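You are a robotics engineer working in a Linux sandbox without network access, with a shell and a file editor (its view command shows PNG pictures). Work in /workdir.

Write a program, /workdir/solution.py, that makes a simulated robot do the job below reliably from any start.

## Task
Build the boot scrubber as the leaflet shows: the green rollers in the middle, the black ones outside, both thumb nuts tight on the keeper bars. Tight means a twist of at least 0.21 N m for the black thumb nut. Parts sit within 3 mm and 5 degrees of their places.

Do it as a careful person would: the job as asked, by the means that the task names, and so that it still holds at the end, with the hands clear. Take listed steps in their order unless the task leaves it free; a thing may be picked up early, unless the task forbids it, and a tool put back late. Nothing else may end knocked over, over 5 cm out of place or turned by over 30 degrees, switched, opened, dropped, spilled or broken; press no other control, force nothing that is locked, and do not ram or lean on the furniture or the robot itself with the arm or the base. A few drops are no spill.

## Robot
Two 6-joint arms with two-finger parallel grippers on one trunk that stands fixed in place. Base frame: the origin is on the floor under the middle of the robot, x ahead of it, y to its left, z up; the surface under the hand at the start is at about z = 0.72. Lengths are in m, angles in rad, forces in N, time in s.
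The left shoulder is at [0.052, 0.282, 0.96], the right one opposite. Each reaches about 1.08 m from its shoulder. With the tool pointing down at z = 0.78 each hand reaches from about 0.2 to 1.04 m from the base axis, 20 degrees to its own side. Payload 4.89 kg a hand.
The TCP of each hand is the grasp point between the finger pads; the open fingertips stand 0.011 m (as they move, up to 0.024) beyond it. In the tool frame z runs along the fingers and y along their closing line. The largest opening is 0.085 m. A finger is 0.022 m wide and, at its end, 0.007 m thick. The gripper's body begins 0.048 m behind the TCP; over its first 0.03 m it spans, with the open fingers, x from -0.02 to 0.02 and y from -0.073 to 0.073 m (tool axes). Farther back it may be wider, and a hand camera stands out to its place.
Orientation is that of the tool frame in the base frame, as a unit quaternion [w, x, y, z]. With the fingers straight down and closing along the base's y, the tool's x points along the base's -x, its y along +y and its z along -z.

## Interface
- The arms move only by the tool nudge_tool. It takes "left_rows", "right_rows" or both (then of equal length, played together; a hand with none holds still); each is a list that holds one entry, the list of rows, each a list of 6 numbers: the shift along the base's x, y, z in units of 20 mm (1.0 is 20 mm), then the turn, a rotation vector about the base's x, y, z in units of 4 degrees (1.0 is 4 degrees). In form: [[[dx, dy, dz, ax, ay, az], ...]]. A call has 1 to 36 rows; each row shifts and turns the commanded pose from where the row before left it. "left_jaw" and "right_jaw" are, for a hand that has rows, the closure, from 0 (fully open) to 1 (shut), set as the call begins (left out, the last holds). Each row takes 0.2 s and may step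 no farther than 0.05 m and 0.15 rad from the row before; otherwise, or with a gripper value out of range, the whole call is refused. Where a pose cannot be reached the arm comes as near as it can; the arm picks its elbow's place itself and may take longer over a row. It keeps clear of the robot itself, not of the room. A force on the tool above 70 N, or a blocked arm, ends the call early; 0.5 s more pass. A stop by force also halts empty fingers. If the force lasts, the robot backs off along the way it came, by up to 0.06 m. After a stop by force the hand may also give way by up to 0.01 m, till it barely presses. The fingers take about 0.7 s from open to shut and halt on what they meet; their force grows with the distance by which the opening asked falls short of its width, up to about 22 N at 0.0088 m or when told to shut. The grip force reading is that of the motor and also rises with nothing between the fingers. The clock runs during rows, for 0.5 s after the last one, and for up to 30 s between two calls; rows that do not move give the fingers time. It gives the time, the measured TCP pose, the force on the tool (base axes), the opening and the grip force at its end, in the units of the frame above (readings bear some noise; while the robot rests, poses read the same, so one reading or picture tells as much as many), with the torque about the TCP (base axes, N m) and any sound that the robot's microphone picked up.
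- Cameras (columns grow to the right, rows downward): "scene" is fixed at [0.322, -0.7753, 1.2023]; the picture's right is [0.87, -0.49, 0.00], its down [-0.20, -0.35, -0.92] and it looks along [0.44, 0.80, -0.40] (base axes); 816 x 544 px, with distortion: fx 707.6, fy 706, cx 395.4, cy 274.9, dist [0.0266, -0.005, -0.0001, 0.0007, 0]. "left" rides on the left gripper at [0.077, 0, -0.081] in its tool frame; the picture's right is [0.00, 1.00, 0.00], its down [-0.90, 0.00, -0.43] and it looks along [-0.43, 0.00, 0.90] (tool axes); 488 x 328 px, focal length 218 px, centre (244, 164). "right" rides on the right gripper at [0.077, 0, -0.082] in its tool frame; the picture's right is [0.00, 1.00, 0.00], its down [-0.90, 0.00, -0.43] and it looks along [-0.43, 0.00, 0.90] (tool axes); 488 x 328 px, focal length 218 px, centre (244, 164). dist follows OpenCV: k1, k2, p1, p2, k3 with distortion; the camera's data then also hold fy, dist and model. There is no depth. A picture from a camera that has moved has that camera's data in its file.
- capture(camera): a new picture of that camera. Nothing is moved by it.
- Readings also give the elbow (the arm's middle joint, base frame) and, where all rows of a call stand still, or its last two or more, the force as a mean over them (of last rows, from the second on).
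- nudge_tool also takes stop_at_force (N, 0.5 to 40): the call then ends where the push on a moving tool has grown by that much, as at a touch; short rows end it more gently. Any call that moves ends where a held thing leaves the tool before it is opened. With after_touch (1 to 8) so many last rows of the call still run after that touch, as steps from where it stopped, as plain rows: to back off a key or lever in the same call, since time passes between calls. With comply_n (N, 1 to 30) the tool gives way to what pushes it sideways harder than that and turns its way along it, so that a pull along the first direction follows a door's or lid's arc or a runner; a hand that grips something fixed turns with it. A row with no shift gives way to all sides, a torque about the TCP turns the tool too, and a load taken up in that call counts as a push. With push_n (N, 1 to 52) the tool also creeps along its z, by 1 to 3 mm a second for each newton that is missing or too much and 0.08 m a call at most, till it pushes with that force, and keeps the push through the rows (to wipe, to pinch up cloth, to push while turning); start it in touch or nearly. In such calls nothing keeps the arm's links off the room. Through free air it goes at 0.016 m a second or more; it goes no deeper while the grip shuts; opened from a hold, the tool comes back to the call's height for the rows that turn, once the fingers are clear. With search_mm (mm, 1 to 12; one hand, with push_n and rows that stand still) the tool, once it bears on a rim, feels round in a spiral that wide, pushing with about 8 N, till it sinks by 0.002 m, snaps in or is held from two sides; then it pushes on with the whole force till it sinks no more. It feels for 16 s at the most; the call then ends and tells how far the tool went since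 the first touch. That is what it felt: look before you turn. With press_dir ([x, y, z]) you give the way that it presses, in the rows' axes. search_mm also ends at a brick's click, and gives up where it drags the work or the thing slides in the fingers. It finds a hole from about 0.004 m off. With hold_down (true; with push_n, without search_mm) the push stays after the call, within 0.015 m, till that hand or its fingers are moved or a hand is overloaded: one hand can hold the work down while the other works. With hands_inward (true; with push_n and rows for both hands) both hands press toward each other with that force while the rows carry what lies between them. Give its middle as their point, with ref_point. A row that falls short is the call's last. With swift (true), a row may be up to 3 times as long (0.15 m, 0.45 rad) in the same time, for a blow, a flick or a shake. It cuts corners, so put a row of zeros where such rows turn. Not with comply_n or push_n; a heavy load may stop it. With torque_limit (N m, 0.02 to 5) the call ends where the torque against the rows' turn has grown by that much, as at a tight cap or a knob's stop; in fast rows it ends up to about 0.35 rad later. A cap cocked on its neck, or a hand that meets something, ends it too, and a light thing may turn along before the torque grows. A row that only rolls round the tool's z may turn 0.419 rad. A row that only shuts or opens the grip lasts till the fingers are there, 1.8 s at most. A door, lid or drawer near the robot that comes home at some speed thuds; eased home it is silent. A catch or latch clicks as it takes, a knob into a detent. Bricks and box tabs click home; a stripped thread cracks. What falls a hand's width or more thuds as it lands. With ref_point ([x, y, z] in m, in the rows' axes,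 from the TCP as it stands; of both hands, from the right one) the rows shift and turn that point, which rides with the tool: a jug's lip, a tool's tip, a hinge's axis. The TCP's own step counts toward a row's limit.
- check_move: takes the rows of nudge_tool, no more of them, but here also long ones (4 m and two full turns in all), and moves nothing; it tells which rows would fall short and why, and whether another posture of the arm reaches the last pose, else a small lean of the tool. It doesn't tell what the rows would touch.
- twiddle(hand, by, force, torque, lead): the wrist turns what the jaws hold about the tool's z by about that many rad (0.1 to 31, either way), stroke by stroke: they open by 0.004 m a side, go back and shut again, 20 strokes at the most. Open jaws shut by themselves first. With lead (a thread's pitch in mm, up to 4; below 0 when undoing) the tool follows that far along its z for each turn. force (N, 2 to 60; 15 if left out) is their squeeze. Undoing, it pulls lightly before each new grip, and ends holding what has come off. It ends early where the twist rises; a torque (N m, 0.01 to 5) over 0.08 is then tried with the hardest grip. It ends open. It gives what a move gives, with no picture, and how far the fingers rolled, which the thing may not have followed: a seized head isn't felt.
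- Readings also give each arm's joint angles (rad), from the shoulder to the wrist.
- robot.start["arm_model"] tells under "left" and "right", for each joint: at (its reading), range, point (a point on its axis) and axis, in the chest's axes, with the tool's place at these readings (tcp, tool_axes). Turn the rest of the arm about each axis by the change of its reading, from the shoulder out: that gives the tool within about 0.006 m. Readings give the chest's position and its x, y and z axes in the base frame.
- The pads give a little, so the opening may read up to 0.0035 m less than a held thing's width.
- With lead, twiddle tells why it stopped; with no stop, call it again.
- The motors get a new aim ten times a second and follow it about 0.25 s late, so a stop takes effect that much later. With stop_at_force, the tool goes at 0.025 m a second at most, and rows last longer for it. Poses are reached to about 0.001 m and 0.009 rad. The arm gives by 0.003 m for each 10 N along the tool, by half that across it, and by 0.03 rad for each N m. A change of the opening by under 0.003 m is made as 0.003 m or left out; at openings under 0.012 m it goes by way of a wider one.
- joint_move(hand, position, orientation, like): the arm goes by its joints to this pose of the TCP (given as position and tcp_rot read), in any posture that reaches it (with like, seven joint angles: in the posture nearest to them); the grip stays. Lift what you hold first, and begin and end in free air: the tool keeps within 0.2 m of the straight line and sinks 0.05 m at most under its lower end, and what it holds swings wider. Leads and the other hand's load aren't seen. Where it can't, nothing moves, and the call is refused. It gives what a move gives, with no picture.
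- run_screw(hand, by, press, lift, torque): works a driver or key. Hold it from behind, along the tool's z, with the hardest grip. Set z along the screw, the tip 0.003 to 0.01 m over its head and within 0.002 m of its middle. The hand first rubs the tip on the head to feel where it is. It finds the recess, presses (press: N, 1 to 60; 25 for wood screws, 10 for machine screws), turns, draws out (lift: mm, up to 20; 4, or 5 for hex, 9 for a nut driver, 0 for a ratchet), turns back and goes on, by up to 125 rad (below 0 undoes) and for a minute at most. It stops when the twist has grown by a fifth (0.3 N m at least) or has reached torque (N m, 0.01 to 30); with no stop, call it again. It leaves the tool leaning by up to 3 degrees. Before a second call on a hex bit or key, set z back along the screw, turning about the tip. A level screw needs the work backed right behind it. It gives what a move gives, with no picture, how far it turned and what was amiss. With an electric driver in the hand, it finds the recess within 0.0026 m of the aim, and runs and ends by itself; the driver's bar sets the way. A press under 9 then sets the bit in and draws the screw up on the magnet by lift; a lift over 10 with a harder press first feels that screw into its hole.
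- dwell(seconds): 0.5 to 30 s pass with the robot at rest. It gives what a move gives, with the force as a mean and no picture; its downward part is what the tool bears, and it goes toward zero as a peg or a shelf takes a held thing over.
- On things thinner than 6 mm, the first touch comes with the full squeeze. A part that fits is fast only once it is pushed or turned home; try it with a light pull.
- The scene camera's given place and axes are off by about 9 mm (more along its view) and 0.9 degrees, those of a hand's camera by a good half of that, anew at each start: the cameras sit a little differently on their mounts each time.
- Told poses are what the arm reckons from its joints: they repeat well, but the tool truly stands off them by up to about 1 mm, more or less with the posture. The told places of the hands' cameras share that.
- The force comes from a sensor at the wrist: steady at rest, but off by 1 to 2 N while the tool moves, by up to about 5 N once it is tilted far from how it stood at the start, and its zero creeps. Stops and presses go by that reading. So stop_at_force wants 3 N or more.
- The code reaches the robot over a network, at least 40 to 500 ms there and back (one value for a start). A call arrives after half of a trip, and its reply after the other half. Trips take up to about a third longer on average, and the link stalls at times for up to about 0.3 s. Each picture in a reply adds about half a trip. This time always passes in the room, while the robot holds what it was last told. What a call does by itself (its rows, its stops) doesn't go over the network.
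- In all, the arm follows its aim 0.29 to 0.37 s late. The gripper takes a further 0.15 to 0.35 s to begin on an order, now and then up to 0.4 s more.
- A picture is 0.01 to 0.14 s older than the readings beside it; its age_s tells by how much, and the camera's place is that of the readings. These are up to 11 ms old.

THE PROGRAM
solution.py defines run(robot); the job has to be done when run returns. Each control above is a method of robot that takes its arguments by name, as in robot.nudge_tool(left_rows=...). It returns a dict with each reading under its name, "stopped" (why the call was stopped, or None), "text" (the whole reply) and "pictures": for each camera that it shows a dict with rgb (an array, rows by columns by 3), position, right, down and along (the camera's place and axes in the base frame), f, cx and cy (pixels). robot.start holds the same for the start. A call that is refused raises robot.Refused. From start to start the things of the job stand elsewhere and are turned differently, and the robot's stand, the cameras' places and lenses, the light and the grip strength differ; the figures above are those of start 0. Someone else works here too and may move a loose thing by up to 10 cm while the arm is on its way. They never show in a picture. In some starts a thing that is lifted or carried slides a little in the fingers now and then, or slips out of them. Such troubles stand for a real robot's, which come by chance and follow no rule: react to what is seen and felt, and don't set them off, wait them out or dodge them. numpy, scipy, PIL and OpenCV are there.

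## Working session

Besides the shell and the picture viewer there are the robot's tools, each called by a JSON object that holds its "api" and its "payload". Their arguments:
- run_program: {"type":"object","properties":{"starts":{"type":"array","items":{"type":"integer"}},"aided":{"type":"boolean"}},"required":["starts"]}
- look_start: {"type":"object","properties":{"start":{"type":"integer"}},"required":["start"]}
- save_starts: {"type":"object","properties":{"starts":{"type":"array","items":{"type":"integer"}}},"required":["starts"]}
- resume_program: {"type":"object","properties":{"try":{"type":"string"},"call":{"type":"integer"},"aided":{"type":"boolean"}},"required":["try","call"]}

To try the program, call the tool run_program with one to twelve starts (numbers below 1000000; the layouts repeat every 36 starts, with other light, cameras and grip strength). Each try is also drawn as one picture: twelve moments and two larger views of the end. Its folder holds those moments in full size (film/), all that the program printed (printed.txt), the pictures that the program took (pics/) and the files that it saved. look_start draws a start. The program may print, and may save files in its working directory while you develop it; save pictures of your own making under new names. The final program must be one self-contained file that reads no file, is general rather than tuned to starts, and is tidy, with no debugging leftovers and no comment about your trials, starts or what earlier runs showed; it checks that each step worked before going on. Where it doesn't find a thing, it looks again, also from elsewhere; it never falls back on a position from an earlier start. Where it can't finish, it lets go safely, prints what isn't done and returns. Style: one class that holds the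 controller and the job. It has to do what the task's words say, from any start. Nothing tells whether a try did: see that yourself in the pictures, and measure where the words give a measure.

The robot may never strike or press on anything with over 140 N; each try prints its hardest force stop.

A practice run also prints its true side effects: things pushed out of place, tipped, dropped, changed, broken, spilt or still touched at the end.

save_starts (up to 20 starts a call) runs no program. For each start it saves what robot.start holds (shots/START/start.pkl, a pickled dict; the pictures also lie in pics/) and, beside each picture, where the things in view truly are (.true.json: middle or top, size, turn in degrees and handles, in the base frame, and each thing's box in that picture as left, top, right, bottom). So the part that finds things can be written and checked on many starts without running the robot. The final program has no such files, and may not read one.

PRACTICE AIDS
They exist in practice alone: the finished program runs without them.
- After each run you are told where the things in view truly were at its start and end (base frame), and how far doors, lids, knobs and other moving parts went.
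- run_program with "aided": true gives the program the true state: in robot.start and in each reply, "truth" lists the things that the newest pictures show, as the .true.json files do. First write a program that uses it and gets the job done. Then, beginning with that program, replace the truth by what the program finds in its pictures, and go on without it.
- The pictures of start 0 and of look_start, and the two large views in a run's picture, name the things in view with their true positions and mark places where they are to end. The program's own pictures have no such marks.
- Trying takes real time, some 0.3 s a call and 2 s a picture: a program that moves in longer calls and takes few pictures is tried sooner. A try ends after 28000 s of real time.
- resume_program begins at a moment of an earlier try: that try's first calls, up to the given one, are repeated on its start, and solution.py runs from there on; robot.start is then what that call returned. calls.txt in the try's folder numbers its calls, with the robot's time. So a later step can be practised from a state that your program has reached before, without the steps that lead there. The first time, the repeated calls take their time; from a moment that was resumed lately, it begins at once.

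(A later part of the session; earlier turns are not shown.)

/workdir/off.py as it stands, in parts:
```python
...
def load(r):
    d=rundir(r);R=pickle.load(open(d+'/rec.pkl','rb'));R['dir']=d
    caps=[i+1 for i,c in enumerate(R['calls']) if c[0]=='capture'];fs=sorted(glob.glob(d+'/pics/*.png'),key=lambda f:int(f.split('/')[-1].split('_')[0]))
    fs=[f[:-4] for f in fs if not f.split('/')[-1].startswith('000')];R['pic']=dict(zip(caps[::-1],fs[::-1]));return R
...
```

{"api": "run_program", "payload": {"starts": [96,97,98,99,100,101,102,103,104,105,106,107]}}

```text
start 96: the program ran to its end; ended at 1152 s after 422 calls; force stops 0; side effects: none; picture: runs/044_start96/film.png
truly, at the start (base frame, m): black brush roller middle [0.823, 0.106, 0.754], turned 0.0 degrees; green brush roller middle [0.823, 0.168, 0.754], turned 0.0 degrees; green brush roller middle [0.823, -0.226, 0.754], turned 0.0 degrees; black brush roller middle [0.823, -0.288, 0.754], turned 0.0 degrees; yellow keeper bar middle [0.823, 0.23, 0.738], turned -90.0 degrees; yellow keeper bar middle [0.823, -0.35, 0.738], turned -90.0 degrees; black thumb nut middle [0.847, 0.278, 0.74], turned 122.0 degrees; black thumb nut middle [0.769, -0.444, 0.734], turned -9.0 degrees; boot scrubber frame middle [0.823, -0.06, 0.763], turned -90.0 degrees; boot scrubber kit board middle [0.813, -0.06, 0.739], turned -90.0 degrees
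truly, at the end (base frame, m): black brush roller middle [0.907, -0.061, 0.763], turned 90.0 degrees; green brush roller middle [0.795, -0.06, 0.763], turned -90.0 degrees; green brush roller middle [0.85, -0.061, 0.763], turned 90.0 degrees; black brush roller middle [0.738, -0.06, 0.763], turned 90.0 degrees; yellow keeper bar middle [0.823, 0.039, 0.774], turned -90.0 degrees; yellow keeper bar middle [0.823, -0.16, 0.774], turned -90.0 degrees; black thumb nut middle [0.823, 0.04, 0.788], turned 80.0 degrees; black thumb nut middle [0.823, -0.16, 0.788], turned 46.0 degrees
A thumb nut was laid handier.
Built; both thumb nuts bore 0.28 N m.

start 97: the program ran to its end; ended at 1117 s after 397 calls; force stops 0; side effects: none; picture: runs/044_start97/film.png
truly, at the start (base frame, m): black brush roller middle [0.823, 0.206, 0.754], turned 0.0 degrees; green brush roller middle [0.823, 0.268, 0.754], turned 0.0 degrees; green brush roller middle [0.823, -0.126, 0.754], turned 0.0 degrees; black brush roller middle [0.823, -0.188, 0.754], turned 0.0 degrees; yellow keeper bar middle [0.823, 0.33, 0.738], turned -90.0 degrees; yellow keeper bar middle [0.823, -0.25, 0.738], turned -90.0 degrees; black thumb nut middle [0.81, 0.401, 0.74], turned 159.0 degrees; black thumb nut middle [0.841, -0.3, 0.74], turned 27.0 degrees; boot scrubber frame middle [0.823, 0.04, 0.763], turned -90.0 degrees; boot scrubber kit board middle [0.813, 0.04, 0.739], turned -90.0 degrees; blue work t-shirt middle [0.905, 0.552, 0.774], its own corners (two of the hem, then the upper outer ends) [[0.944, 0.631, 0.722], [0.903, 0.587, 0.721], [0.851, 0.636, 0.746], [0.887, 0.63, 0.721]], the middle of its top edge [0.897, 0.536, 0.813], 10% lying open
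truly, at the end (base frame, m): black brush roller middle [0.906, 0.04, 0.763], turned -90.0 degrees; green brush roller middle [0.795, 0.04, 0.763], turned -90.0 degrees; green brush roller middle [0.851, 0.04, 0.763], turned 90.0 degrees; black brush roller middle [0.739, 0.041, 0.763], turned 90.0 degrees; yellow keeper bar middle [0.822, 0.14, 0.774], turned -90.0 degrees; yellow keeper bar middle [0.823, -0.06, 0.774], turned -90.0 degrees; black thumb nut middle [0.823, 0.14, 0.788], turned 102.0 degrees; black thumb nut middle [0.823, -0.06, 0.788], turned 15.0 degrees
Built; both thumb nuts bore 0.28 N m.

start 98: the program ran to its end; ended at 1190 s after 432 calls; force stops 0; side effects: none; picture: runs/044_start98/film.png
truly, at the start (base frame, m): black brush roller middle [0.773, 0.106, 0.754], turned 0.0 degrees; green brush roller middle [0.773, 0.168, 0.754], turned 0.0 degrees; green brush roller middle [0.773, -0.226, 0.754], turned 0.0 degrees; black brush roller middle [0.773, -0.288, 0.754], turned 0.0 degrees; yellow keeper bar middle [0.773, 0.23, 0.738], turned -90.0 degrees; yellow keeper bar middle [0.773, -0.35, 0.738], turned -90.0 degrees; black thumb nut middle [0.698, 0.286, 0.74], turned 41.0 degrees; black thumb nut middle [0.854, -0.463, 0.728], turned 41.0 degrees; blue work t-shirt middle [0.855, 0.452, 0.774], its own corners (two of the hem, then the upper outer ends) [[0.894, 0.531, 0.722], [0.853, 0.487, 0.721], [0.801, 0.536, 0.746], [0.837, 0.53, 0.721]], the middle of its top edge [0.847, 0.436, 0.813], 10% lying open; boot scrubber frame middle [0.773, -0.06, 0.763], turned -90.0 degrees; boot scrubber kit board middle [0.763, -0.06, 0.739], turned -90.0 degrees
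truly, at the end (base frame, m): black brush roller middle [0.857, -0.061, 0.763], turned 90.0 degrees; green brush roller middle [0.745, -0.06, 0.763], turned -90.0 degrees; green brush roller middle [0.801, -0.061, 0.763], turned 90.0 degrees; black brush roller middle [0.688, -0.06, 0.763], turned 90.0 degrees; yellow keeper bar middle [0.773, 0.039, 0.774], turned -90.0 degrees; yellow keeper bar middle [0.773, -0.161, 0.774], turned -90.0 degrees; black thumb nut middle [0.773, 0.039, 0.788], turned 2.0 degrees; black thumb nut middle [0.773, -0.161, 0.788], turned 31.0 degrees
Trying again: the fingers did not close on the thumb nut.
Built; both thumb nuts bore 0.28 N m.

start 99: the program ran to its end; ended at 1183 s after 384 calls; force stops 0; side effects: none; picture: runs/044_start99/film.png
truly, at the start (base frame, m): black brush roller middle [0.773, 0.106, 0.754], turned 0.0 degrees; green brush roller middle [0.773, 0.168, 0.754], turned 0.0 degrees; green brush roller middle [0.773, -0.226, 0.754], turned 0.0 degrees; black brush roller middle [0.773, -0.288, 0.754], turned 0.0 degrees; yellow keeper bar middle [0.773, 0.23, 0.738], turned -90.0 degrees; yellow keeper bar middle [0.773, -0.35, 0.738], turned -90.0 degrees; black thumb nut middle [0.709, 0.289, 0.74], turned 45.0 degrees; black thumb nut middle [0.791, -0.466, 0.728], turned 166.0 degrees; boot scrubber frame middle [0.773, -0.06, 0.763], turned -90.0 degrees; boot scrubber kit board middle [0.763, -0.06, 0.739], turned -90.0 degrees
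truly, at the end (base frame, m): black brush roller middle [0.857, -0.061, 0.763], turned 90.0 degrees; green brush roller middle [0.745, -0.059, 0.763], turned -90.0 degrees; green brush roller middle [0.801, -0.061, 0.763], turned 90.0 degrees; black brush roller middle [0.688, -0.06, 0.763], turned 90.0 degrees; yellow keeper bar middle [0.773, 0.04, 0.774], turned -90.0 degrees; yellow keeper bar middle [0.773, -0.161, 0.774], turned -90.0 degrees; black thumb nut middle [0.773, 0.04, 0.788], turned 7.0 degrees; black thumb nut middle [0.773, -0.16, 0.788], turned -163.0 degrees
Built; both thumb nuts bore 0.28 N m.

start 100: the program ran to its end; ended at 984 s after 383 calls; force stops 0; side effects: none; picture: runs/044_start100/film.png
truly, at the start (base frame, m): black brush roller middle [0.723, 0.156, 0.754], turned 0.0 degrees; green brush roller middle [0.723, 0.218, 0.754], turned 0.0 degrees; green brush roller middle [0.723, -0.176, 0.754], turned 0.0 degrees; black brush roller middle [0.723, -0.238, 0.754], turned 0.0 degrees; yellow keeper bar middle [0.723, 0.28, 0.738], turned -90.0 degrees; yellow keeper bar middle [0.723, -0.3, 0.738], turned -90.0 degrees; black thumb nut middle [0.837, 0.334, 0.74], turned -66.0 degrees; black thumb nut middle [0.814, -0.425, 0.728], turned 19.0 degrees; boot scrubber frame middle [0.723, -0.01, 0.763], turned -90.0 degrees; boot scrubber kit board middle [0.713, -0.01, 0.739], turned -90.0 degrees
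truly, at the end (base frame, m): black brush roller middle [0.807, -0.01, 0.763], turned -90.0 degrees; green brush roller middle [0.695, -0.01, 0.763], turned -90.0 degrees; green brush roller middle [0.751, -0.01, 0.763], turned 90.0 degrees; black brush roller middle [0.639, -0.01, 0.763], turned 90.0 degrees; yellow keeper bar middle [0.723, 0.09, 0.774], turned -90.0 degrees; yellow keeper bar middle [0.724, -0.111, 0.774], turned -90.0 degrees; black thumb nut middle [0.723, 0.09, 0.788], turned -106.0 degrees; black thumb nut middle [0.723, -0.11, 0.788], turned 22.0 degrees
Built; both thumb nuts bore 0.28 N m.

start 101: the program ran to its end; ended at 1066 s after 423 calls; force stops 0; side effects: none; picture: runs/044_start101/film.png
truly, at the start (base frame, m): black brush roller middle [0.773, 0.156, 0.754], turned 0.0 degrees; green brush roller middle [0.773, 0.218, 0.754], turned 0.0 degrees; green brush roller middle [0.773, -0.176, 0.754], turned 0.0 degrees; black brush roller middle [0.773, -0.238, 0.754], turned 0.0 degrees; yellow keeper bar middle [0.773, 0.28, 0.738], turned -90.0 degrees; yellow keeper bar middle [0.773, -0.3, 0.738], turned -90.0 degrees; black thumb nut middle [0.757, 0.326, 0.74], turned 81.0 degrees; black thumb nut middle [0.778, -0.363, 0.74], turned -120.0 degrees; boot scrubber frame middle [0.773, -0.01, 0.763], turned -90.0 degrees; blue work t-shirt middle [0.855, 0.502, 0.774], its own corners (two of the hem, then the upper outer ends) [[0.894, 0.581, 0.722], [0.853, 0.537, 0.721], [0.801, 0.586, 0.746], [0.837, 0.58, 0.721]], the middle of its top edge [0.847, 0.486, 0.813], 10% lying open; boot scrubber kit board middle [0.763, -0.01, 0.739], turned -90.0 degrees
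truly, at the end (base frame, m): black brush roller middle [0.856, -0.01, 0.763], turned -90.0 degrees; green brush roller middle [0.744, -0.01, 0.763], turned -90.0 degrees; green brush roller middle [0.8, -0.012, 0.763], turned 90.0 degrees; black brush roller middle [0.688, -0.012, 0.763], turned 90.0 degrees; yellow keeper bar middle [0.772, 0.089, 0.774], turned -90.0 degrees; yellow keeper bar middle [0.772, -0.112, 0.774], turned -90.0 degrees; black thumb nut middle [0.773, 0.089, 0.788], turned 42.0 degrees; black thumb nut middle [0.772, -0.111, 0.788], turned -135.0 degrees
Built; both thumb nuts bore 0.28 N m.

start 102: the program ran to its end; ended at 1015 s after 379 calls; force stops 0; side effects: none; picture: runs/044_start102/film.png
truly, at the start (base frame, m): black brush roller middle [0.773, 0.106, 0.754], turned 0.0 degrees; green brush roller middle [0.773, 0.168, 0.754], turned 0.0 degrees; green brush roller middle [0.933, -0.26, 0.739], turned 88.0 degrees; black brush roller middle [0.773, -0.288, 0.754], turned 0.0 degrees; yellow keeper bar middle [0.747, 0.227, 0.738], turned -96.0 degrees; yellow keeper bar middle [0.773, -0.35, 0.738], turned -90.0 degrees; black thumb nut middle [0.841, 0.302, 0.74], turned 48.0 degrees; black thumb nut middle [0.78, -0.48, 0.728], turned -91.0 degrees; blue work t-shirt middle [0.855, 0.452, 0.774], its own corners (two of the hem, then the upper outer ends) [[0.894, 0.531, 0.722], [0.853, 0.487, 0.721], [0.801, 0.536, 0.746], [0.837, 0.53, 0.721]], the middle of its top edge [0.847, 0.436, 0.813], 10% lying open; boot scrubber frame middle [0.773, -0.06, 0.763], turned -90.0 degrees; boot scrubber kit board middle [0.763, -0.06, 0.739], turned -90.0 degrees
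truly, at the end (base frame, m): black brush roller middle [0.856, -0.061, 0.763], turned 90.0 degrees; green brush roller middle [0.744, -0.059, 0.763], turned -90.0 degrees; green brush roller middle [0.8, -0.061, 0.763], turned 90.0 degrees; black brush roller middle [0.689, -0.061, 0.763], turned 90.0 degrees; yellow keeper bar middle [0.772, 0.039, 0.774], turned -90.0 degrees; yellow keeper bar middle [0.773, -0.16, 0.774], turned -90.0 degrees; black thumb nut middle [0.773, 0.04, 0.788], turned 8.0 degrees; black thumb nut middle [0.773, -0.16, 0.788], turned -82.0 degrees
truly, parts that move: brown sample mailer front wall turns from 90 (shut) to 0 (open) degrees: 0 at the start, 0 to 0 on the way, 0 at the end
Built; both thumb nuts bore 0.28 N m.

start 103: the program ran to its end; ended at 1228 s after 443 calls; force stops 0; side effects: none; picture: runs/044_start103/film.png
truly, at the start (base frame, m): black brush roller middle [0.823, 0.156, 0.754], turned 0.0 degrees; green brush roller middle [0.865, 0.258, 0.75], turned 14.0 degrees; green brush roller middle [0.823, -0.176, 0.754], turned 0.0 degrees; black brush roller middle [0.823, -0.238, 0.754], turned 0.0 degrees; yellow keeper bar middle [0.988, 0.071, 0.73], turned -5.0 degrees; yellow keeper bar middle [0.823, -0.3, 0.738], turned -90.0 degrees; black thumb nut middle [0.938, 0.331, 0.74], turned 89.0 degrees; black thumb nut middle [0.844, -0.37, 0.74], turned 69.0 degrees; blue work t-shirt middle [0.905, 0.502, 0.774], its own corners (two of the hem, then the upper outer ends) [[0.944, 0.581, 0.722], [0.903, 0.537, 0.721], [0.851, 0.586, 0.746], [0.887, 0.58, 0.721]], the middle of its top edge [0.897, 0.486, 0.813], 10% lying open
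truly, at the end (base frame, m): black brush roller middle [0.738, -0.01, 0.763], turned -90.0 degrees; green brush roller middle [0.795, -0.01, 0.763], turned -90.0 degrees; green brush roller middle [0.851, -0.011, 0.763], turned 90.0 degrees; black brush roller middle [0.908, -0.011, 0.763], turned 90.0 degrees; yellow keeper bar middle [0.823, 0.09, 0.774], turned -90.0 degrees; yellow keeper bar middle [0.823, -0.11, 0.774], turned -90.0 degrees; black thumb nut middle [0.823, 0.09, 0.788], turned 48.0 degrees; black thumb nut middle [0.823, -0.11, 0.788], turned 48.0 degrees
A keeper bar was laid handier.
Trying again: the fingers did not close on the keeper bar.
Built; both thumb nuts bore 0.28 N m.

start 104: the program ran to its end; ended at 1255 s after 461 calls; force stops 0; side effects: none; picture: runs/044_start104/film.png
truly, at the start (base frame, m): black brush roller middle [0.773, 0.106, 0.754], turned 0.0 degrees; green brush roller middle [0.773, 0.168, 0.754], turned 0.0 degrees; green brush roller middle [0.773, -0.226, 0.754], turned 0.0 degrees; black brush roller middle [0.773, -0.288, 0.754], turned 0.0 degrees; yellow keeper bar middle [0.773, 0.23, 0.738], turned -90.0 degrees; yellow keeper bar middle [0.773, -0.35, 0.738], turned -90.0 degrees; black thumb nut middle [0.752, 0.33, 0.734], turned 178.0 degrees; black thumb nut middle [0.804, -0.419, 0.74], turned 24.0 degrees; boot scrubber frame middle [0.773, -0.06, 0.763], turned -90.0 degrees; blue work t-shirt middle [0.855, 0.452, 0.774], its own corners (two of the hem, then the upper outer ends) [[0.894, 0.531, 0.722], [0.853, 0.487, 0.721], [0.801, 0.536, 0.746], [0.837, 0.53, 0.721]], the middle of its top edge [0.847, 0.436, 0.813], 10% lying open; boot scrubber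 kit board middle [0.763, -0.06, 0.739], turned -90.0 degrees
truly, at the end (base frame, m): black brush roller middle [0.857, -0.061, 0.763], turned 90.0 degrees; green brush roller middle [0.745, -0.061, 0.763], turned -90.0 degrees; green brush roller middle [0.8, -0.061, 0.763], turned 90.0 degrees; black brush roller middle [0.689, -0.061, 0.763], turned 90.0 degrees; yellow keeper bar middle [0.772, 0.039, 0.774], turned -90.0 degrees; yellow keeper bar middle [0.773, -0.16, 0.774], turned -90.0 degrees; black thumb nut middle [0.773, 0.04, 0.788], turned -52.0 degrees; black thumb nut middle [0.773, -0.16, 0.788], turned -6.0 degrees
Trying again: the fingers did not close on the thumb nut.
A thumb nut was laid handier.
A thumb nut was laid handier.
Built; both thumb nuts bore 0.28 N m.

start 105: the program ran to its end; ended at 1354 s after 421 calls; force stops 0; side effects: none; picture: runs/044_start105/film.png
truly, at the start (base frame, m): black brush roller middle [0.823, 0.206, 0.754], turned 0.0 degrees; green brush roller middle [0.823, 0.268, 0.754], turned 0.0 degrees; green brush roller middle [0.823, -0.126, 0.754], turned 0.0 degrees; black brush roller middle [0.823, -0.188, 0.754], turned 0.0 degrees; yellow keeper bar middle [0.806, 0.372, 0.738], turned -58.0 degrees; yellow keeper bar middle [0.823, -0.25, 0.738], turned -90.0 degrees; black thumb nut middle [0.936, 0.402, 0.74], turned -20.0 degrees; black thumb nut middle [0.839, -0.355, 0.728], turned 38.0 degrees; boot scrubber frame middle [0.823, 0.04, 0.763], turned -90.0 degrees; boot scrubber kit board middle [0.813, 0.04, 0.739], turned -90.0 degrees
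truly, at the end (base frame, m): black brush roller middle [0.907, 0.04, 0.763], turned -90.0 degrees; green brush roller middle [0.795, 0.04, 0.763], turned -90.0 degrees; green brush roller middle [0.85, 0.039, 0.763], turned 90.0 degrees; black brush roller middle [0.738, 0.04, 0.763], turned 90.0 degrees; yellow keeper bar middle [0.823, 0.14, 0.774], turned -90.0 degrees; yellow keeper bar middle [0.822, -0.061, 0.774], turned -90.0 degrees; black thumb nut middle [0.823, 0.14, 0.788], turned -71.0 degrees; black thumb nut middle [0.823, -0.06, 0.788], turned 112.0 degrees
Trying again: the fingers did not close on the keeper bar.
Built; both thumb nuts bore 0.28 N m.

start 106: the program ran to its end; ended at 1040 s after 395 calls; force stops 0; side effects: none; picture: runs/044_start106/film.png
truly, at the start (base frame, m): black brush roller middle [0.823, 0.106, 0.754], turned 0.0 degrees; green brush roller middle [0.823, 0.168, 0.754], turned 0.0 degrees; green brush roller middle [0.823, -0.226, 0.754], turned 0.0 degrees; black brush roller middle [1.009, -0.336, 0.738], turned -87.0 degrees; yellow keeper bar middle [0.823, 0.23, 0.738], turned -90.0 degrees; yellow keeper bar middle [0.823, -0.35, 0.738], turned -90.0 degrees; black thumb nut middle [0.803, 0.294, 0.74], turned 29.0 degrees; black thumb nut middle [0.903, -0.469, 0.728], turned -162.0 degrees; blue work t-shirt middle [0.905, 0.452, 0.774], its own corners (two of the hem, then the upper outer ends) [[0.944, 0.531, 0.722], [0.903, 0.487, 0.721], [0.851, 0.536, 0.746], [0.887, 0.53, 0.721]], the middle of its top edge [0.897, 0.436, 0.813], 10% lying open; boot scrubber frame middle [0.823, -0.06, 0.763], turned -90.0 degrees; boot scrubber kit board middle [0.813, -0.06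, 0.739], turned -90.0 degrees
truly, at the end (base frame, m): black brush roller middle [0.907, -0.061, 0.763], turned 90.0 degrees; green brush roller middle [0.794, -0.06, 0.763], turned -90.0 degrees; green brush roller middle [0.85, -0.061, 0.763], turned 90.0 degrees; black brush roller middle [0.738, -0.06, 0.763], turned -90.0 degrees; yellow keeper bar middle [0.823, 0.04, 0.774], turned -90.0 degrees; yellow keeper bar middle [0.823, -0.16, 0.774], turned -90.0 degrees; black thumb nut middle [0.823, 0.04, 0.788], turned -12.0 degrees; black thumb nut middle [0.823, -0.16, 0.788], turned -130.0 degrees
Built; both thumb nuts bore 0.28 N m.

start 107: the program ran to its end; ended at 1153 s after 410 calls; force stops 0; side effects: none; picture: runs/044_start107/film.png
truly, at the start (base frame, m): black brush roller middle [0.823, 0.206, 0.754], turned 0.0 degrees; green brush roller middle [0.823, 0.268, 0.754], turned 0.0 degrees; green brush roller middle [0.823, -0.126, 0.754], turned 0.0 degrees; black brush roller middle [0.823, -0.188, 0.754], turned 0.0 degrees; yellow keeper bar middle [0.907, 0.383, 0.738], turned -78.0 degrees; yellow keeper bar middle [0.902, -0.256, 0.738], turned 91.0 degrees; black thumb nut middle [0.98, 0.251, 0.728], turned 140.0 degrees; black thumb nut middle [0.82, -0.349, 0.73], turned -13.0 degrees; boot scrubber frame middle [0.823, 0.04, 0.763], turned -90.0 degrees; boot scrubber kit board middle [0.813, 0.04, 0.739], turned -90.0 degrees
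truly, at the end (base frame, m): black brush roller middle [0.907, 0.039, 0.763], turned -90.0 degrees; green brush roller middle [0.795, 0.04, 0.763], turned -90.0 degrees; green brush roller middle [0.851, 0.039, 0.763], turned 90.0 degrees; black brush roller middle [0.739, 0.04, 0.763], turned 90.0 degrees; yellow keeper bar middle [0.823, 0.139, 0.774], turned -90.0 degrees; yellow keeper bar middle [0.822, -0.061, 0.774], turned 90.0 degrees; black thumb nut middle [0.823, 0.14, 0.788], turned 101.0 degrees; black thumb nut middle [0.823, -0.06, 0.788], turned -19.0 degrees
A thumb nut was laid handier.
Built; both thumb nuts bore 0.28 N m.
```

```bash
cd /workdir && cp final.py final_v2.py && cp -r src src_bak6 && printf "import sys; sys.path.insert(0,'/workdir')\nimport devrun\ndef run(robot): devrun.run(robot)\n" > solution.py
```

```text
(no output)
```

{"api": "run_program", "payload": {"starts": [98,103,104,105], "aided": true}}

```text
start 98: the program ran to its end; ended at 1238 s after 419 calls; force stops 0; side effects: none; picture: runs/045_start98/film.png
truly, at the start (base frame, m): black brush roller middle [0.773, 0.106, 0.754], turned 0.0 degrees; green brush roller middle [0.773, 0.168, 0.754], turned 0.0 degrees; green brush roller middle [0.773, -0.226, 0.754], turned 0.0 degrees; black brush roller middle [0.773, -0.288, 0.754], turned 0.0 degrees; yellow keeper bar middle [0.773, 0.23, 0.738], turned -90.0 degrees; yellow keeper bar middle [0.773, -0.35, 0.738], turned -90.0 degrees; black thumb nut middle [0.698, 0.286, 0.74], turned 41.0 degrees; black thumb nut middle [0.854, -0.463, 0.728], turned 41.0 degrees; blue work t-shirt middle [0.855, 0.452, 0.774], its own corners (two of the hem, then the upper outer ends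) [[0.894, 0.531, 0.722], [0.853, 0.487, 0.721], [0.801, 0.536, 0.746], [0.837, 0.53, 0.721]], the middle of its top edge [0.847, 0.436, 0.813], 10% lying open; boot scrubber frame middle [0.773, -0.06, 0.763], turned -90.0 degrees; boot scrubber kit board middle [0.763, -0.06, 0.739], turned -90.0 degrees
truly, at the end (base frame, m): black brush roller middle [0.857, -0.061, 0.763], turned 90.0 degrees; green brush roller middle [0.745, -0.06, 0.763], turned -90.0 degrees; green brush roller middle [0.801, -0.06, 0.763], turned 90.0 degrees; black brush roller middle [0.689, -0.061, 0.763], turned 90.0 degrees; yellow keeper bar middle [0.772, 0.04, 0.774], turned -90.0 degrees; yellow keeper bar middle [0.773, -0.161, 0.774], turned -90.0 degrees; black thumb nut middle [0.773, 0.04, 0.788], turned -1.0 degrees; black thumb nut middle [0.773, -0.16, 0.788], turned 78.0 degrees
['248 >> Trying again: the fingers met something on their way to the keeper bar.', '419 >> Built; both thumb nuts bore 0.28 N m.'] 8 {'l': 0.28, 'r': 0.28}

start 103: the program ran to its end; ended at 1084 s after 412 calls; force stops 0; side effects: none; picture: runs/045_start103/film.png
truly, at the start (base frame, m): black brush roller middle [0.823, 0.156, 0.754], turned 0.0 degrees; green brush roller middle [0.865, 0.258, 0.75], turned 14.0 degrees; green brush roller middle [0.823, -0.176, 0.754], turned 0.0 degrees; black brush roller middle [0.823, -0.238, 0.754], turned 0.0 degrees; yellow keeper bar middle [0.988, 0.071, 0.73], turned -5.0 degrees; yellow keeper bar middle [0.823, -0.3, 0.738], turned -90.0 degrees; black thumb nut middle [0.938, 0.331, 0.74], turned 89.0 degrees; black thumb nut middle [0.844, -0.37, 0.74], turned 69.0 degrees; blue work t-shirt middle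 [0.905, 0.502, 0.774], its own corners (two of the hem, then the upper outer ends) [[0.944, 0.581, 0.722], [0.903, 0.537, 0.721], [0.851, 0.586, 0.746], [0.887, 0.58, 0.721]], the middle of its top edge [0.897, 0.486, 0.813], 10% lying open
truly, at the end (base frame, m): black brush roller middle [0.739, -0.01, 0.763], turned -90.0 degrees; green brush roller middle [0.795, -0.01, 0.763], turned -90.0 degrees; green brush roller middle [0.852, -0.011, 0.763], turned 90.0 degrees; black brush roller middle [0.908, -0.011, 0.763], turned 90.0 degrees; yellow keeper bar middle [0.822, 0.09, 0.774], turned -90.0 degrees; yellow keeper bar middle [0.824, -0.11, 0.774], turned -90.0 degrees; black thumb nut middle [0.823, 0.09, 0.788], turned 45.0 degrees; black thumb nut middle [0.823, -0.11, 0.788], turned 49.0 degrees
['235 >> A keeper bar was laid handier.', '412 >> Built; both thumb nuts bore 0.28 N m.'] 8 {'r': 0.28, 'l': 0.28}

start 104: the program ran to its end; ended at 1110 s after 424 calls; force stops 0; side effects: none; picture: runs/045_start104/film.png
truly, at the start (base frame, m): black brush roller middle [0.773, 0.106, 0.754], turned 0.0 degrees; green brush roller middle [0.773, 0.168, 0.754], turned 0.0 degrees; green brush roller middle [0.773, -0.226, 0.754], turned 0.0 degrees; black brush roller middle [0.773, -0.288, 0.754], turned 0.0 degrees; yellow keeper bar middle [0.773, 0.23, 0.738], turned -90.0 degrees; yellow keeper bar middle [0.773, -0.35, 0.738], turned -90.0 degrees; black thumb nut middle [0.752, 0.33, 0.734], turned 178.0 degrees; black thumb nut middle [0.804, -0.419, 0.74], turned 24.0 degrees; boot scrubber frame middle [0.773, -0.06, 0.763], turned -90.0 degrees; blue work t-shirt middle [0.855, 0.452, 0.774], its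 own corners (two of the hem, then the upper outer ends) [[0.894, 0.531, 0.722], [0.853, 0.487, 0.721], [0.801, 0.536, 0.746], [0.837, 0.53, 0.721]], the middle of its top edge [0.847, 0.436, 0.813], 10% lying open; boot scrubber kit board middle [0.763, -0.06, 0.739], turned -90.0 degrees
truly, at the end (base frame, m): black brush roller middle [0.857, -0.06, 0.763], turned 90.0 degrees; green brush roller middle [0.744, -0.06, 0.763], turned -90.0 degrees; green brush roller middle [0.801, -0.061, 0.763], turned 90.0 degrees; black brush roller middle [0.688, -0.06, 0.763], turned 90.0 degrees; yellow keeper bar middle [0.772, 0.04, 0.774], turned -90.0 degrees; yellow keeper bar middle [0.773, -0.161, 0.774], turned -90.0 degrees; black thumb nut middle [0.773, 0.04, 0.788], turned -36.0 degrees; black thumb nut middle [0.773, -0.16, 0.788], turned 23.0 degrees
['347 >> A thumb nut was laid handier.', '367 >> A thumb nut was laid handier.', '424 >> Built; both thumb nuts bore 0.28 N m.'] 8 {'r': 0.28, 'l': 0.28}

start 105: the program ran to its end; ended at 1188 s after 390 calls; force stops 0; side effects: none; picture: runs/045_start105/film.png
truly, at the start (base frame, m): black brush roller middle [0.823, 0.206, 0.754], turned 0.0 degrees; green brush roller middle [0.823, 0.268, 0.754], turned 0.0 degrees; green brush roller middle [0.823, -0.126, 0.754], turned 0.0 degrees; black brush roller middle [0.823, -0.188, 0.754], turned 0.0 degrees; yellow keeper bar middle [0.806, 0.372, 0.738], turned -58.0 degrees; yellow keeper bar middle [0.823, -0.25, 0.738], turned -90.0 degrees; black thumb nut middle [0.936, 0.402, 0.74], turned -20.0 degrees; black thumb nut middle [0.839, -0.355, 0.728], turned 38.0 degrees; boot scrubber frame middle [0.823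, 0.04, 0.763], turned -90.0 degrees; boot scrubber kit board middle [0.813, 0.04, 0.739], turned -90.0 degrees
truly, at the end (base frame, m): black brush roller middle [0.907, 0.04, 0.763], turned -90.0 degrees; green brush roller middle [0.795, 0.04, 0.763], turned -90.0 degrees; green brush roller middle [0.85, 0.038, 0.763], turned 90.0 degrees; black brush roller middle [0.739, 0.039, 0.763], turned 90.0 degrees; yellow keeper bar middle [0.823, 0.14, 0.774], turned -90.0 degrees; yellow keeper bar middle [0.823, -0.061, 0.774], turned -90.0 degrees; black thumb nut middle [0.823, 0.14, 0.788], turned -69.0 degrees; black thumb nut middle [0.823, -0.06, 0.788], turned 115.0 degrees
['390 >> Built; both thumb nuts bore 0.28 N m.'] 8 {'l': 0.28, 'r': 0.28}
```

```bash
cd /workdir && cp final.py solution.py && cat > k9.py <<'E'
import pickle,glob,sys,re,numpy as np
for d in sorted(glob.glob(f'runs/{sys.argv[1]}_*')):
    R=pickle.load(open(d+'/rec.pkl','rb'));L=open(d+'/log.txt').read().split('\n')
    for j,l in enumerate(L):
        if '>> Trying' in l:
            n=int(l.split()[0]);nm='thumb' if 'nut' in l else 'keeper' if 'bar' in l else 'roller'
            print(d,l)
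            for x in L[j-3:j]: print('   ',re.sub(' +',' ',x)[:190])
            last=None
            for i in range(n-12,n+1):
                c=R['calls'][i-1];T=[(t['centre'],t['tilt']) for t in c[2].get('truth') or [] if nm in t['name']]
                if T!=last: print('     ',i,c[0],c[1],T)
                last=T
E
python3 k9.py 045
```

```text
runs/045_start98 248 >> Trying again: the fingers met something on their way to the keeper bar.
    243 t459 l inspect keeper bar m0.84 n378 d[ 0.1 0.4 -0.1][ 5.9 0.1 0. ] share 0.85 err[ 0.2 -0. 0.4] dyaw -0.1 tilt 0/0
    246 t466 l pre keeper bar m0.99 n193 d[ 0.1 -0.3 -0. ][-0. 0.1 0. ] share 0.90 err[ 0.3 -0.4 0.4] dyaw -0.1 tilt 0/0
     plan 0.7 grip[ 0. 0. 20.8] pitch0 take c0.0 w36 lean0 put c0.6 w29 lean0 left keeper bar
      236 capture {'camera': 'right'} [([0.773, 0.23, 0.738], 0), ([0.773, -0.161, 0.774], 0)]
      247 nudge_tool {} [([0.81, 0.198, 0.738], 0), ([0.773, -0.161, 0.774], 0)]
```

```bash
cd /workdir && cat > k10.py <<'E'
import glob,cv2,sys,numpy as np
d='runs/'+sys.argv[1];a,b=int(sys.argv[2]),int(sys.argv[3])
caps=[int(l.split()[0]) for l in open(d+'/calls.txt') if l.split()[-1]=='capture']
fs=sorted((f for f in glob.glob(d+'/pics/*.png') if not f.split('/')[-1].startswith('000')),key=lambda f:int(f.split('/')[-1].split('_')[0]))
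ims=[]
for n,f in zip(caps[::-1],fs[::-1]):
    if a<=n<=b:
        im=cv2.resize(cv2.imread(f),None,fx=.5,fy=.5,interpolation=cv2.INTER_AREA);cv2.putText(im,f'{n} {f.split("/")[-1][:-4]}',(3,14),0,.5,(0,0,255),2);ims.append(im)
ims=ims[::-1]
while len(ims)%6: ims.append(ims[0]*0)
cv2.imwrite(sys.argv[4],np.vstack([np.hstack(ims[i:i+6]) for i in range(0,len(ims),6)]))
E
python3 k10.py 044_start105 200 300 v.png; python3 k10.py 044_start103 205 320 v1.png
```

```text
(no output)
```

View /workdir/v.png

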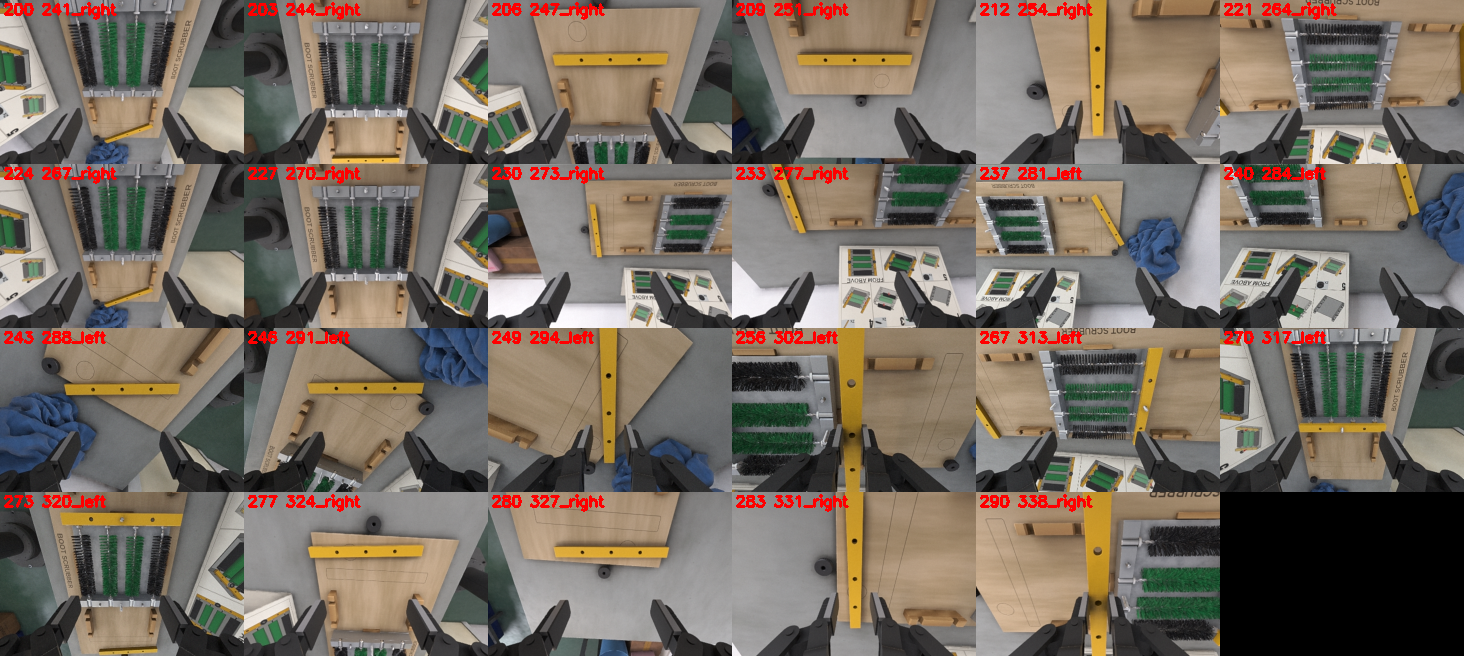

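View /workdir/v1.png

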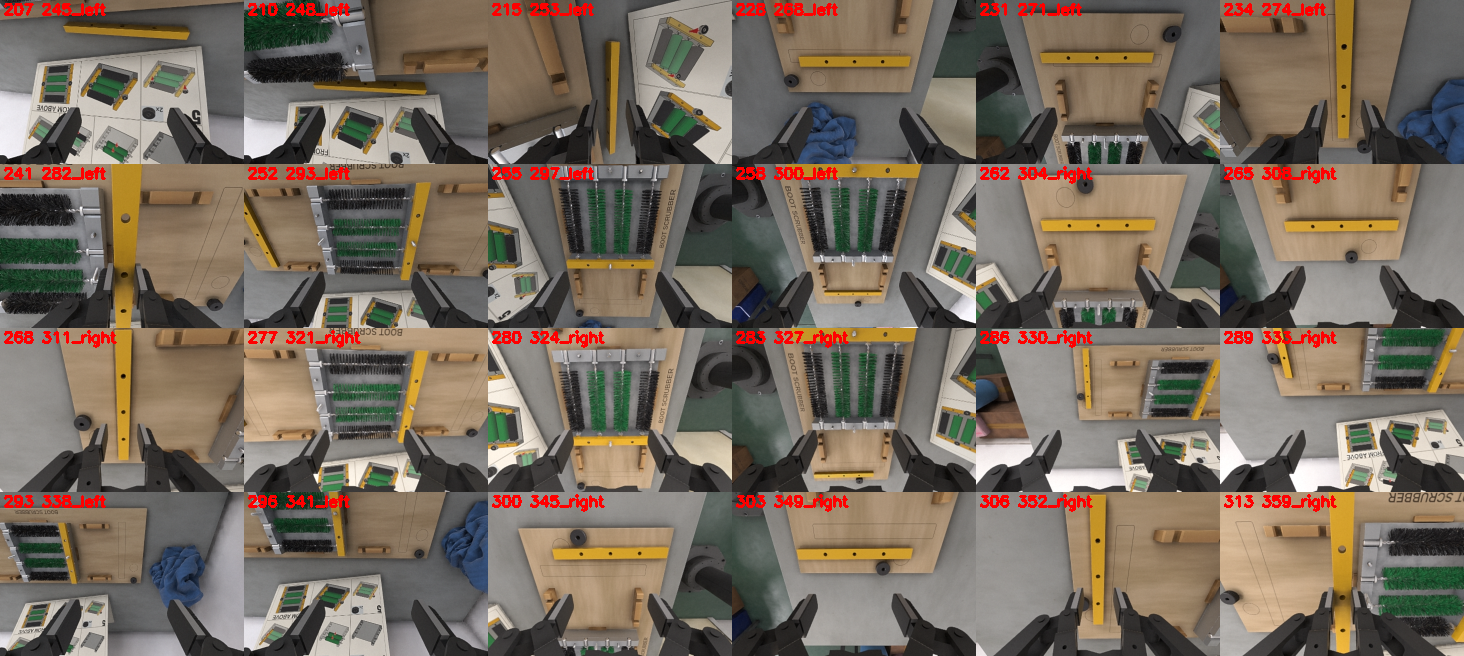

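```bash
cd /workdir && python3 k10.py 044_start98 278 395 v.png; python3 k10.py 044_start104 275 400 v1.png
```

```text
(no output)
```

View /workdir/v.png

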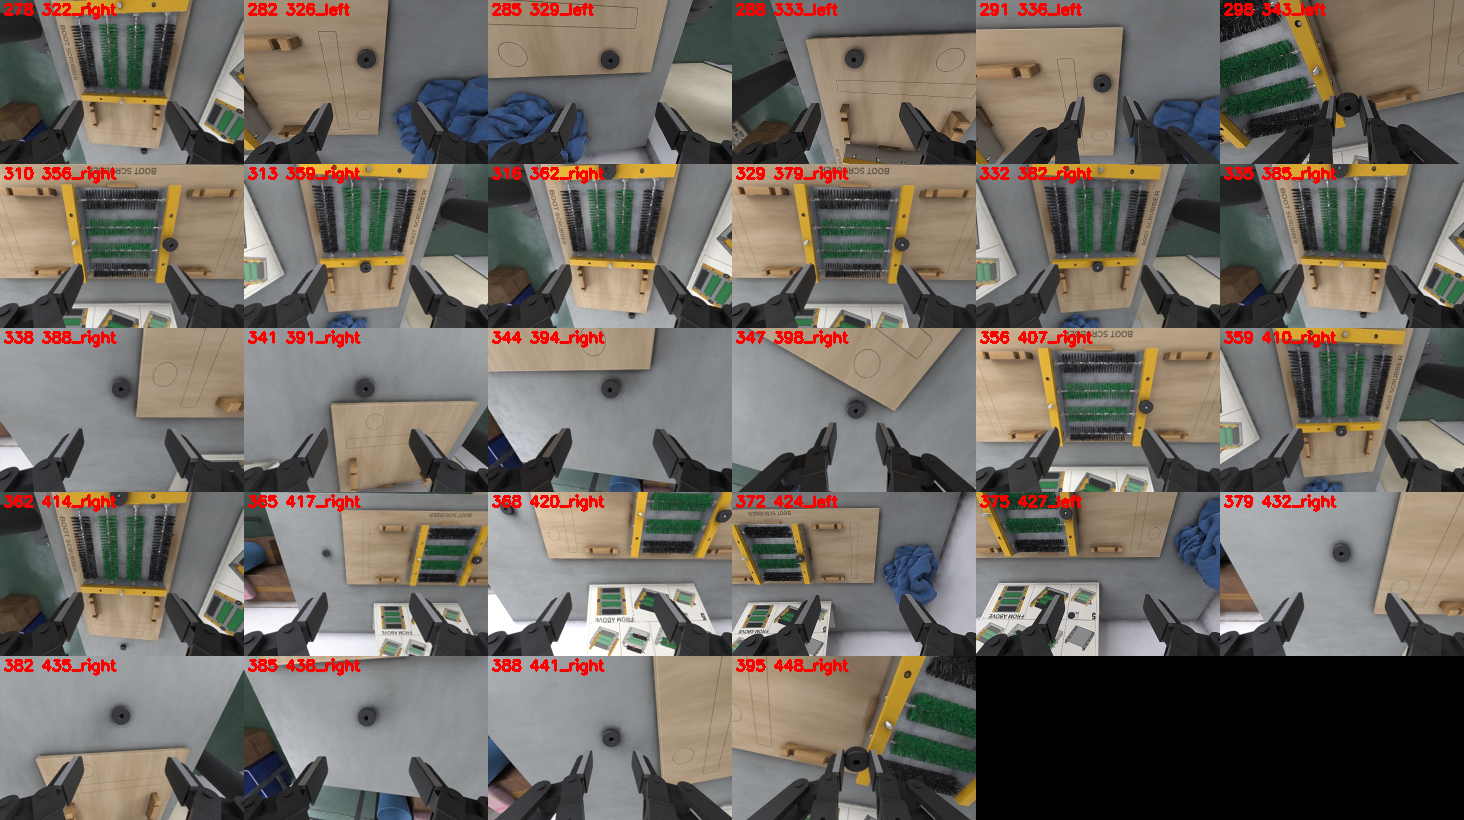

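View /workdir/v1.png

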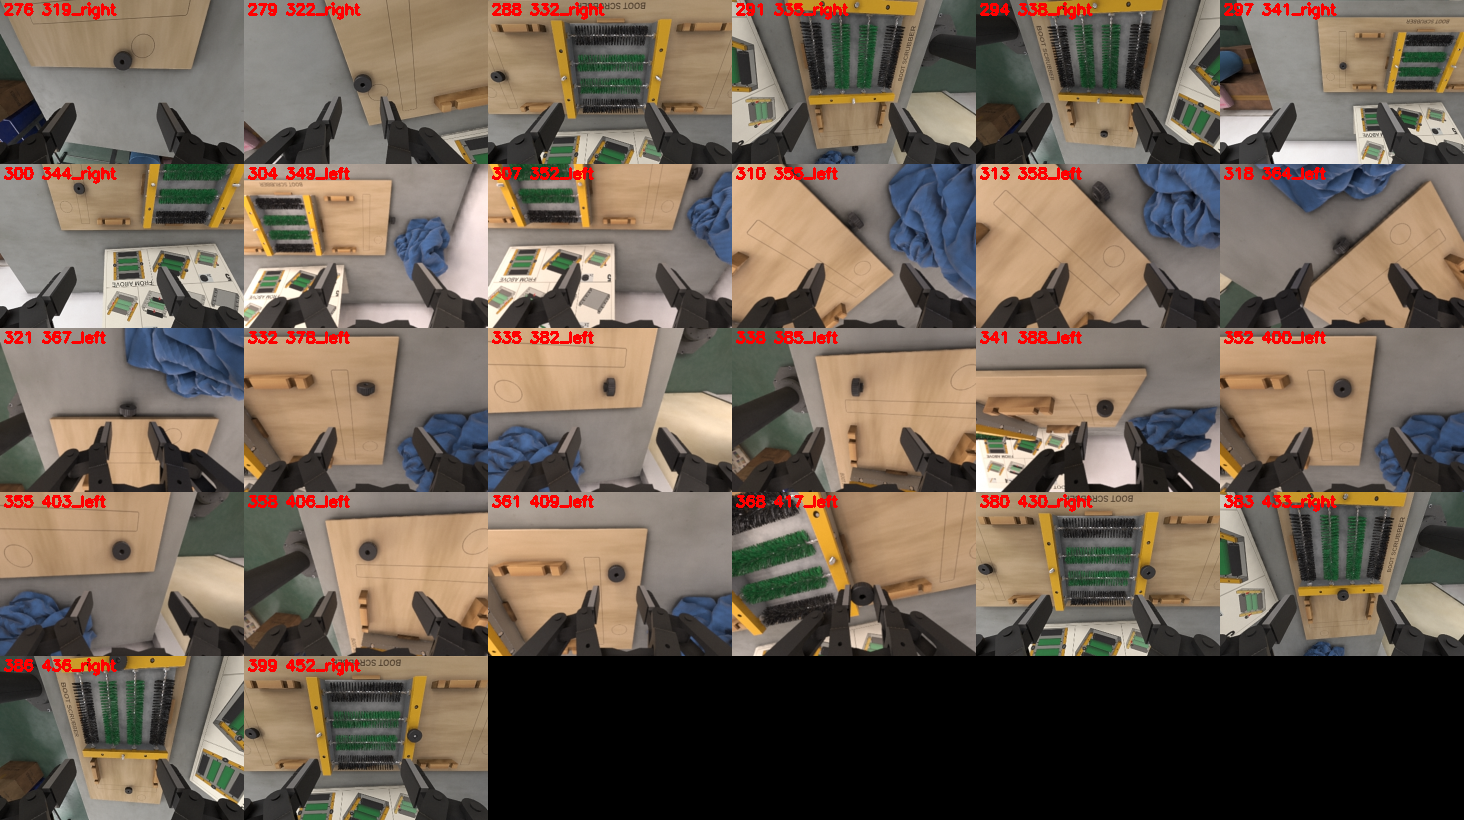

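```bash
cd /workdir && cmp solution.py final_v2.py && echo final
```

```text
final
```

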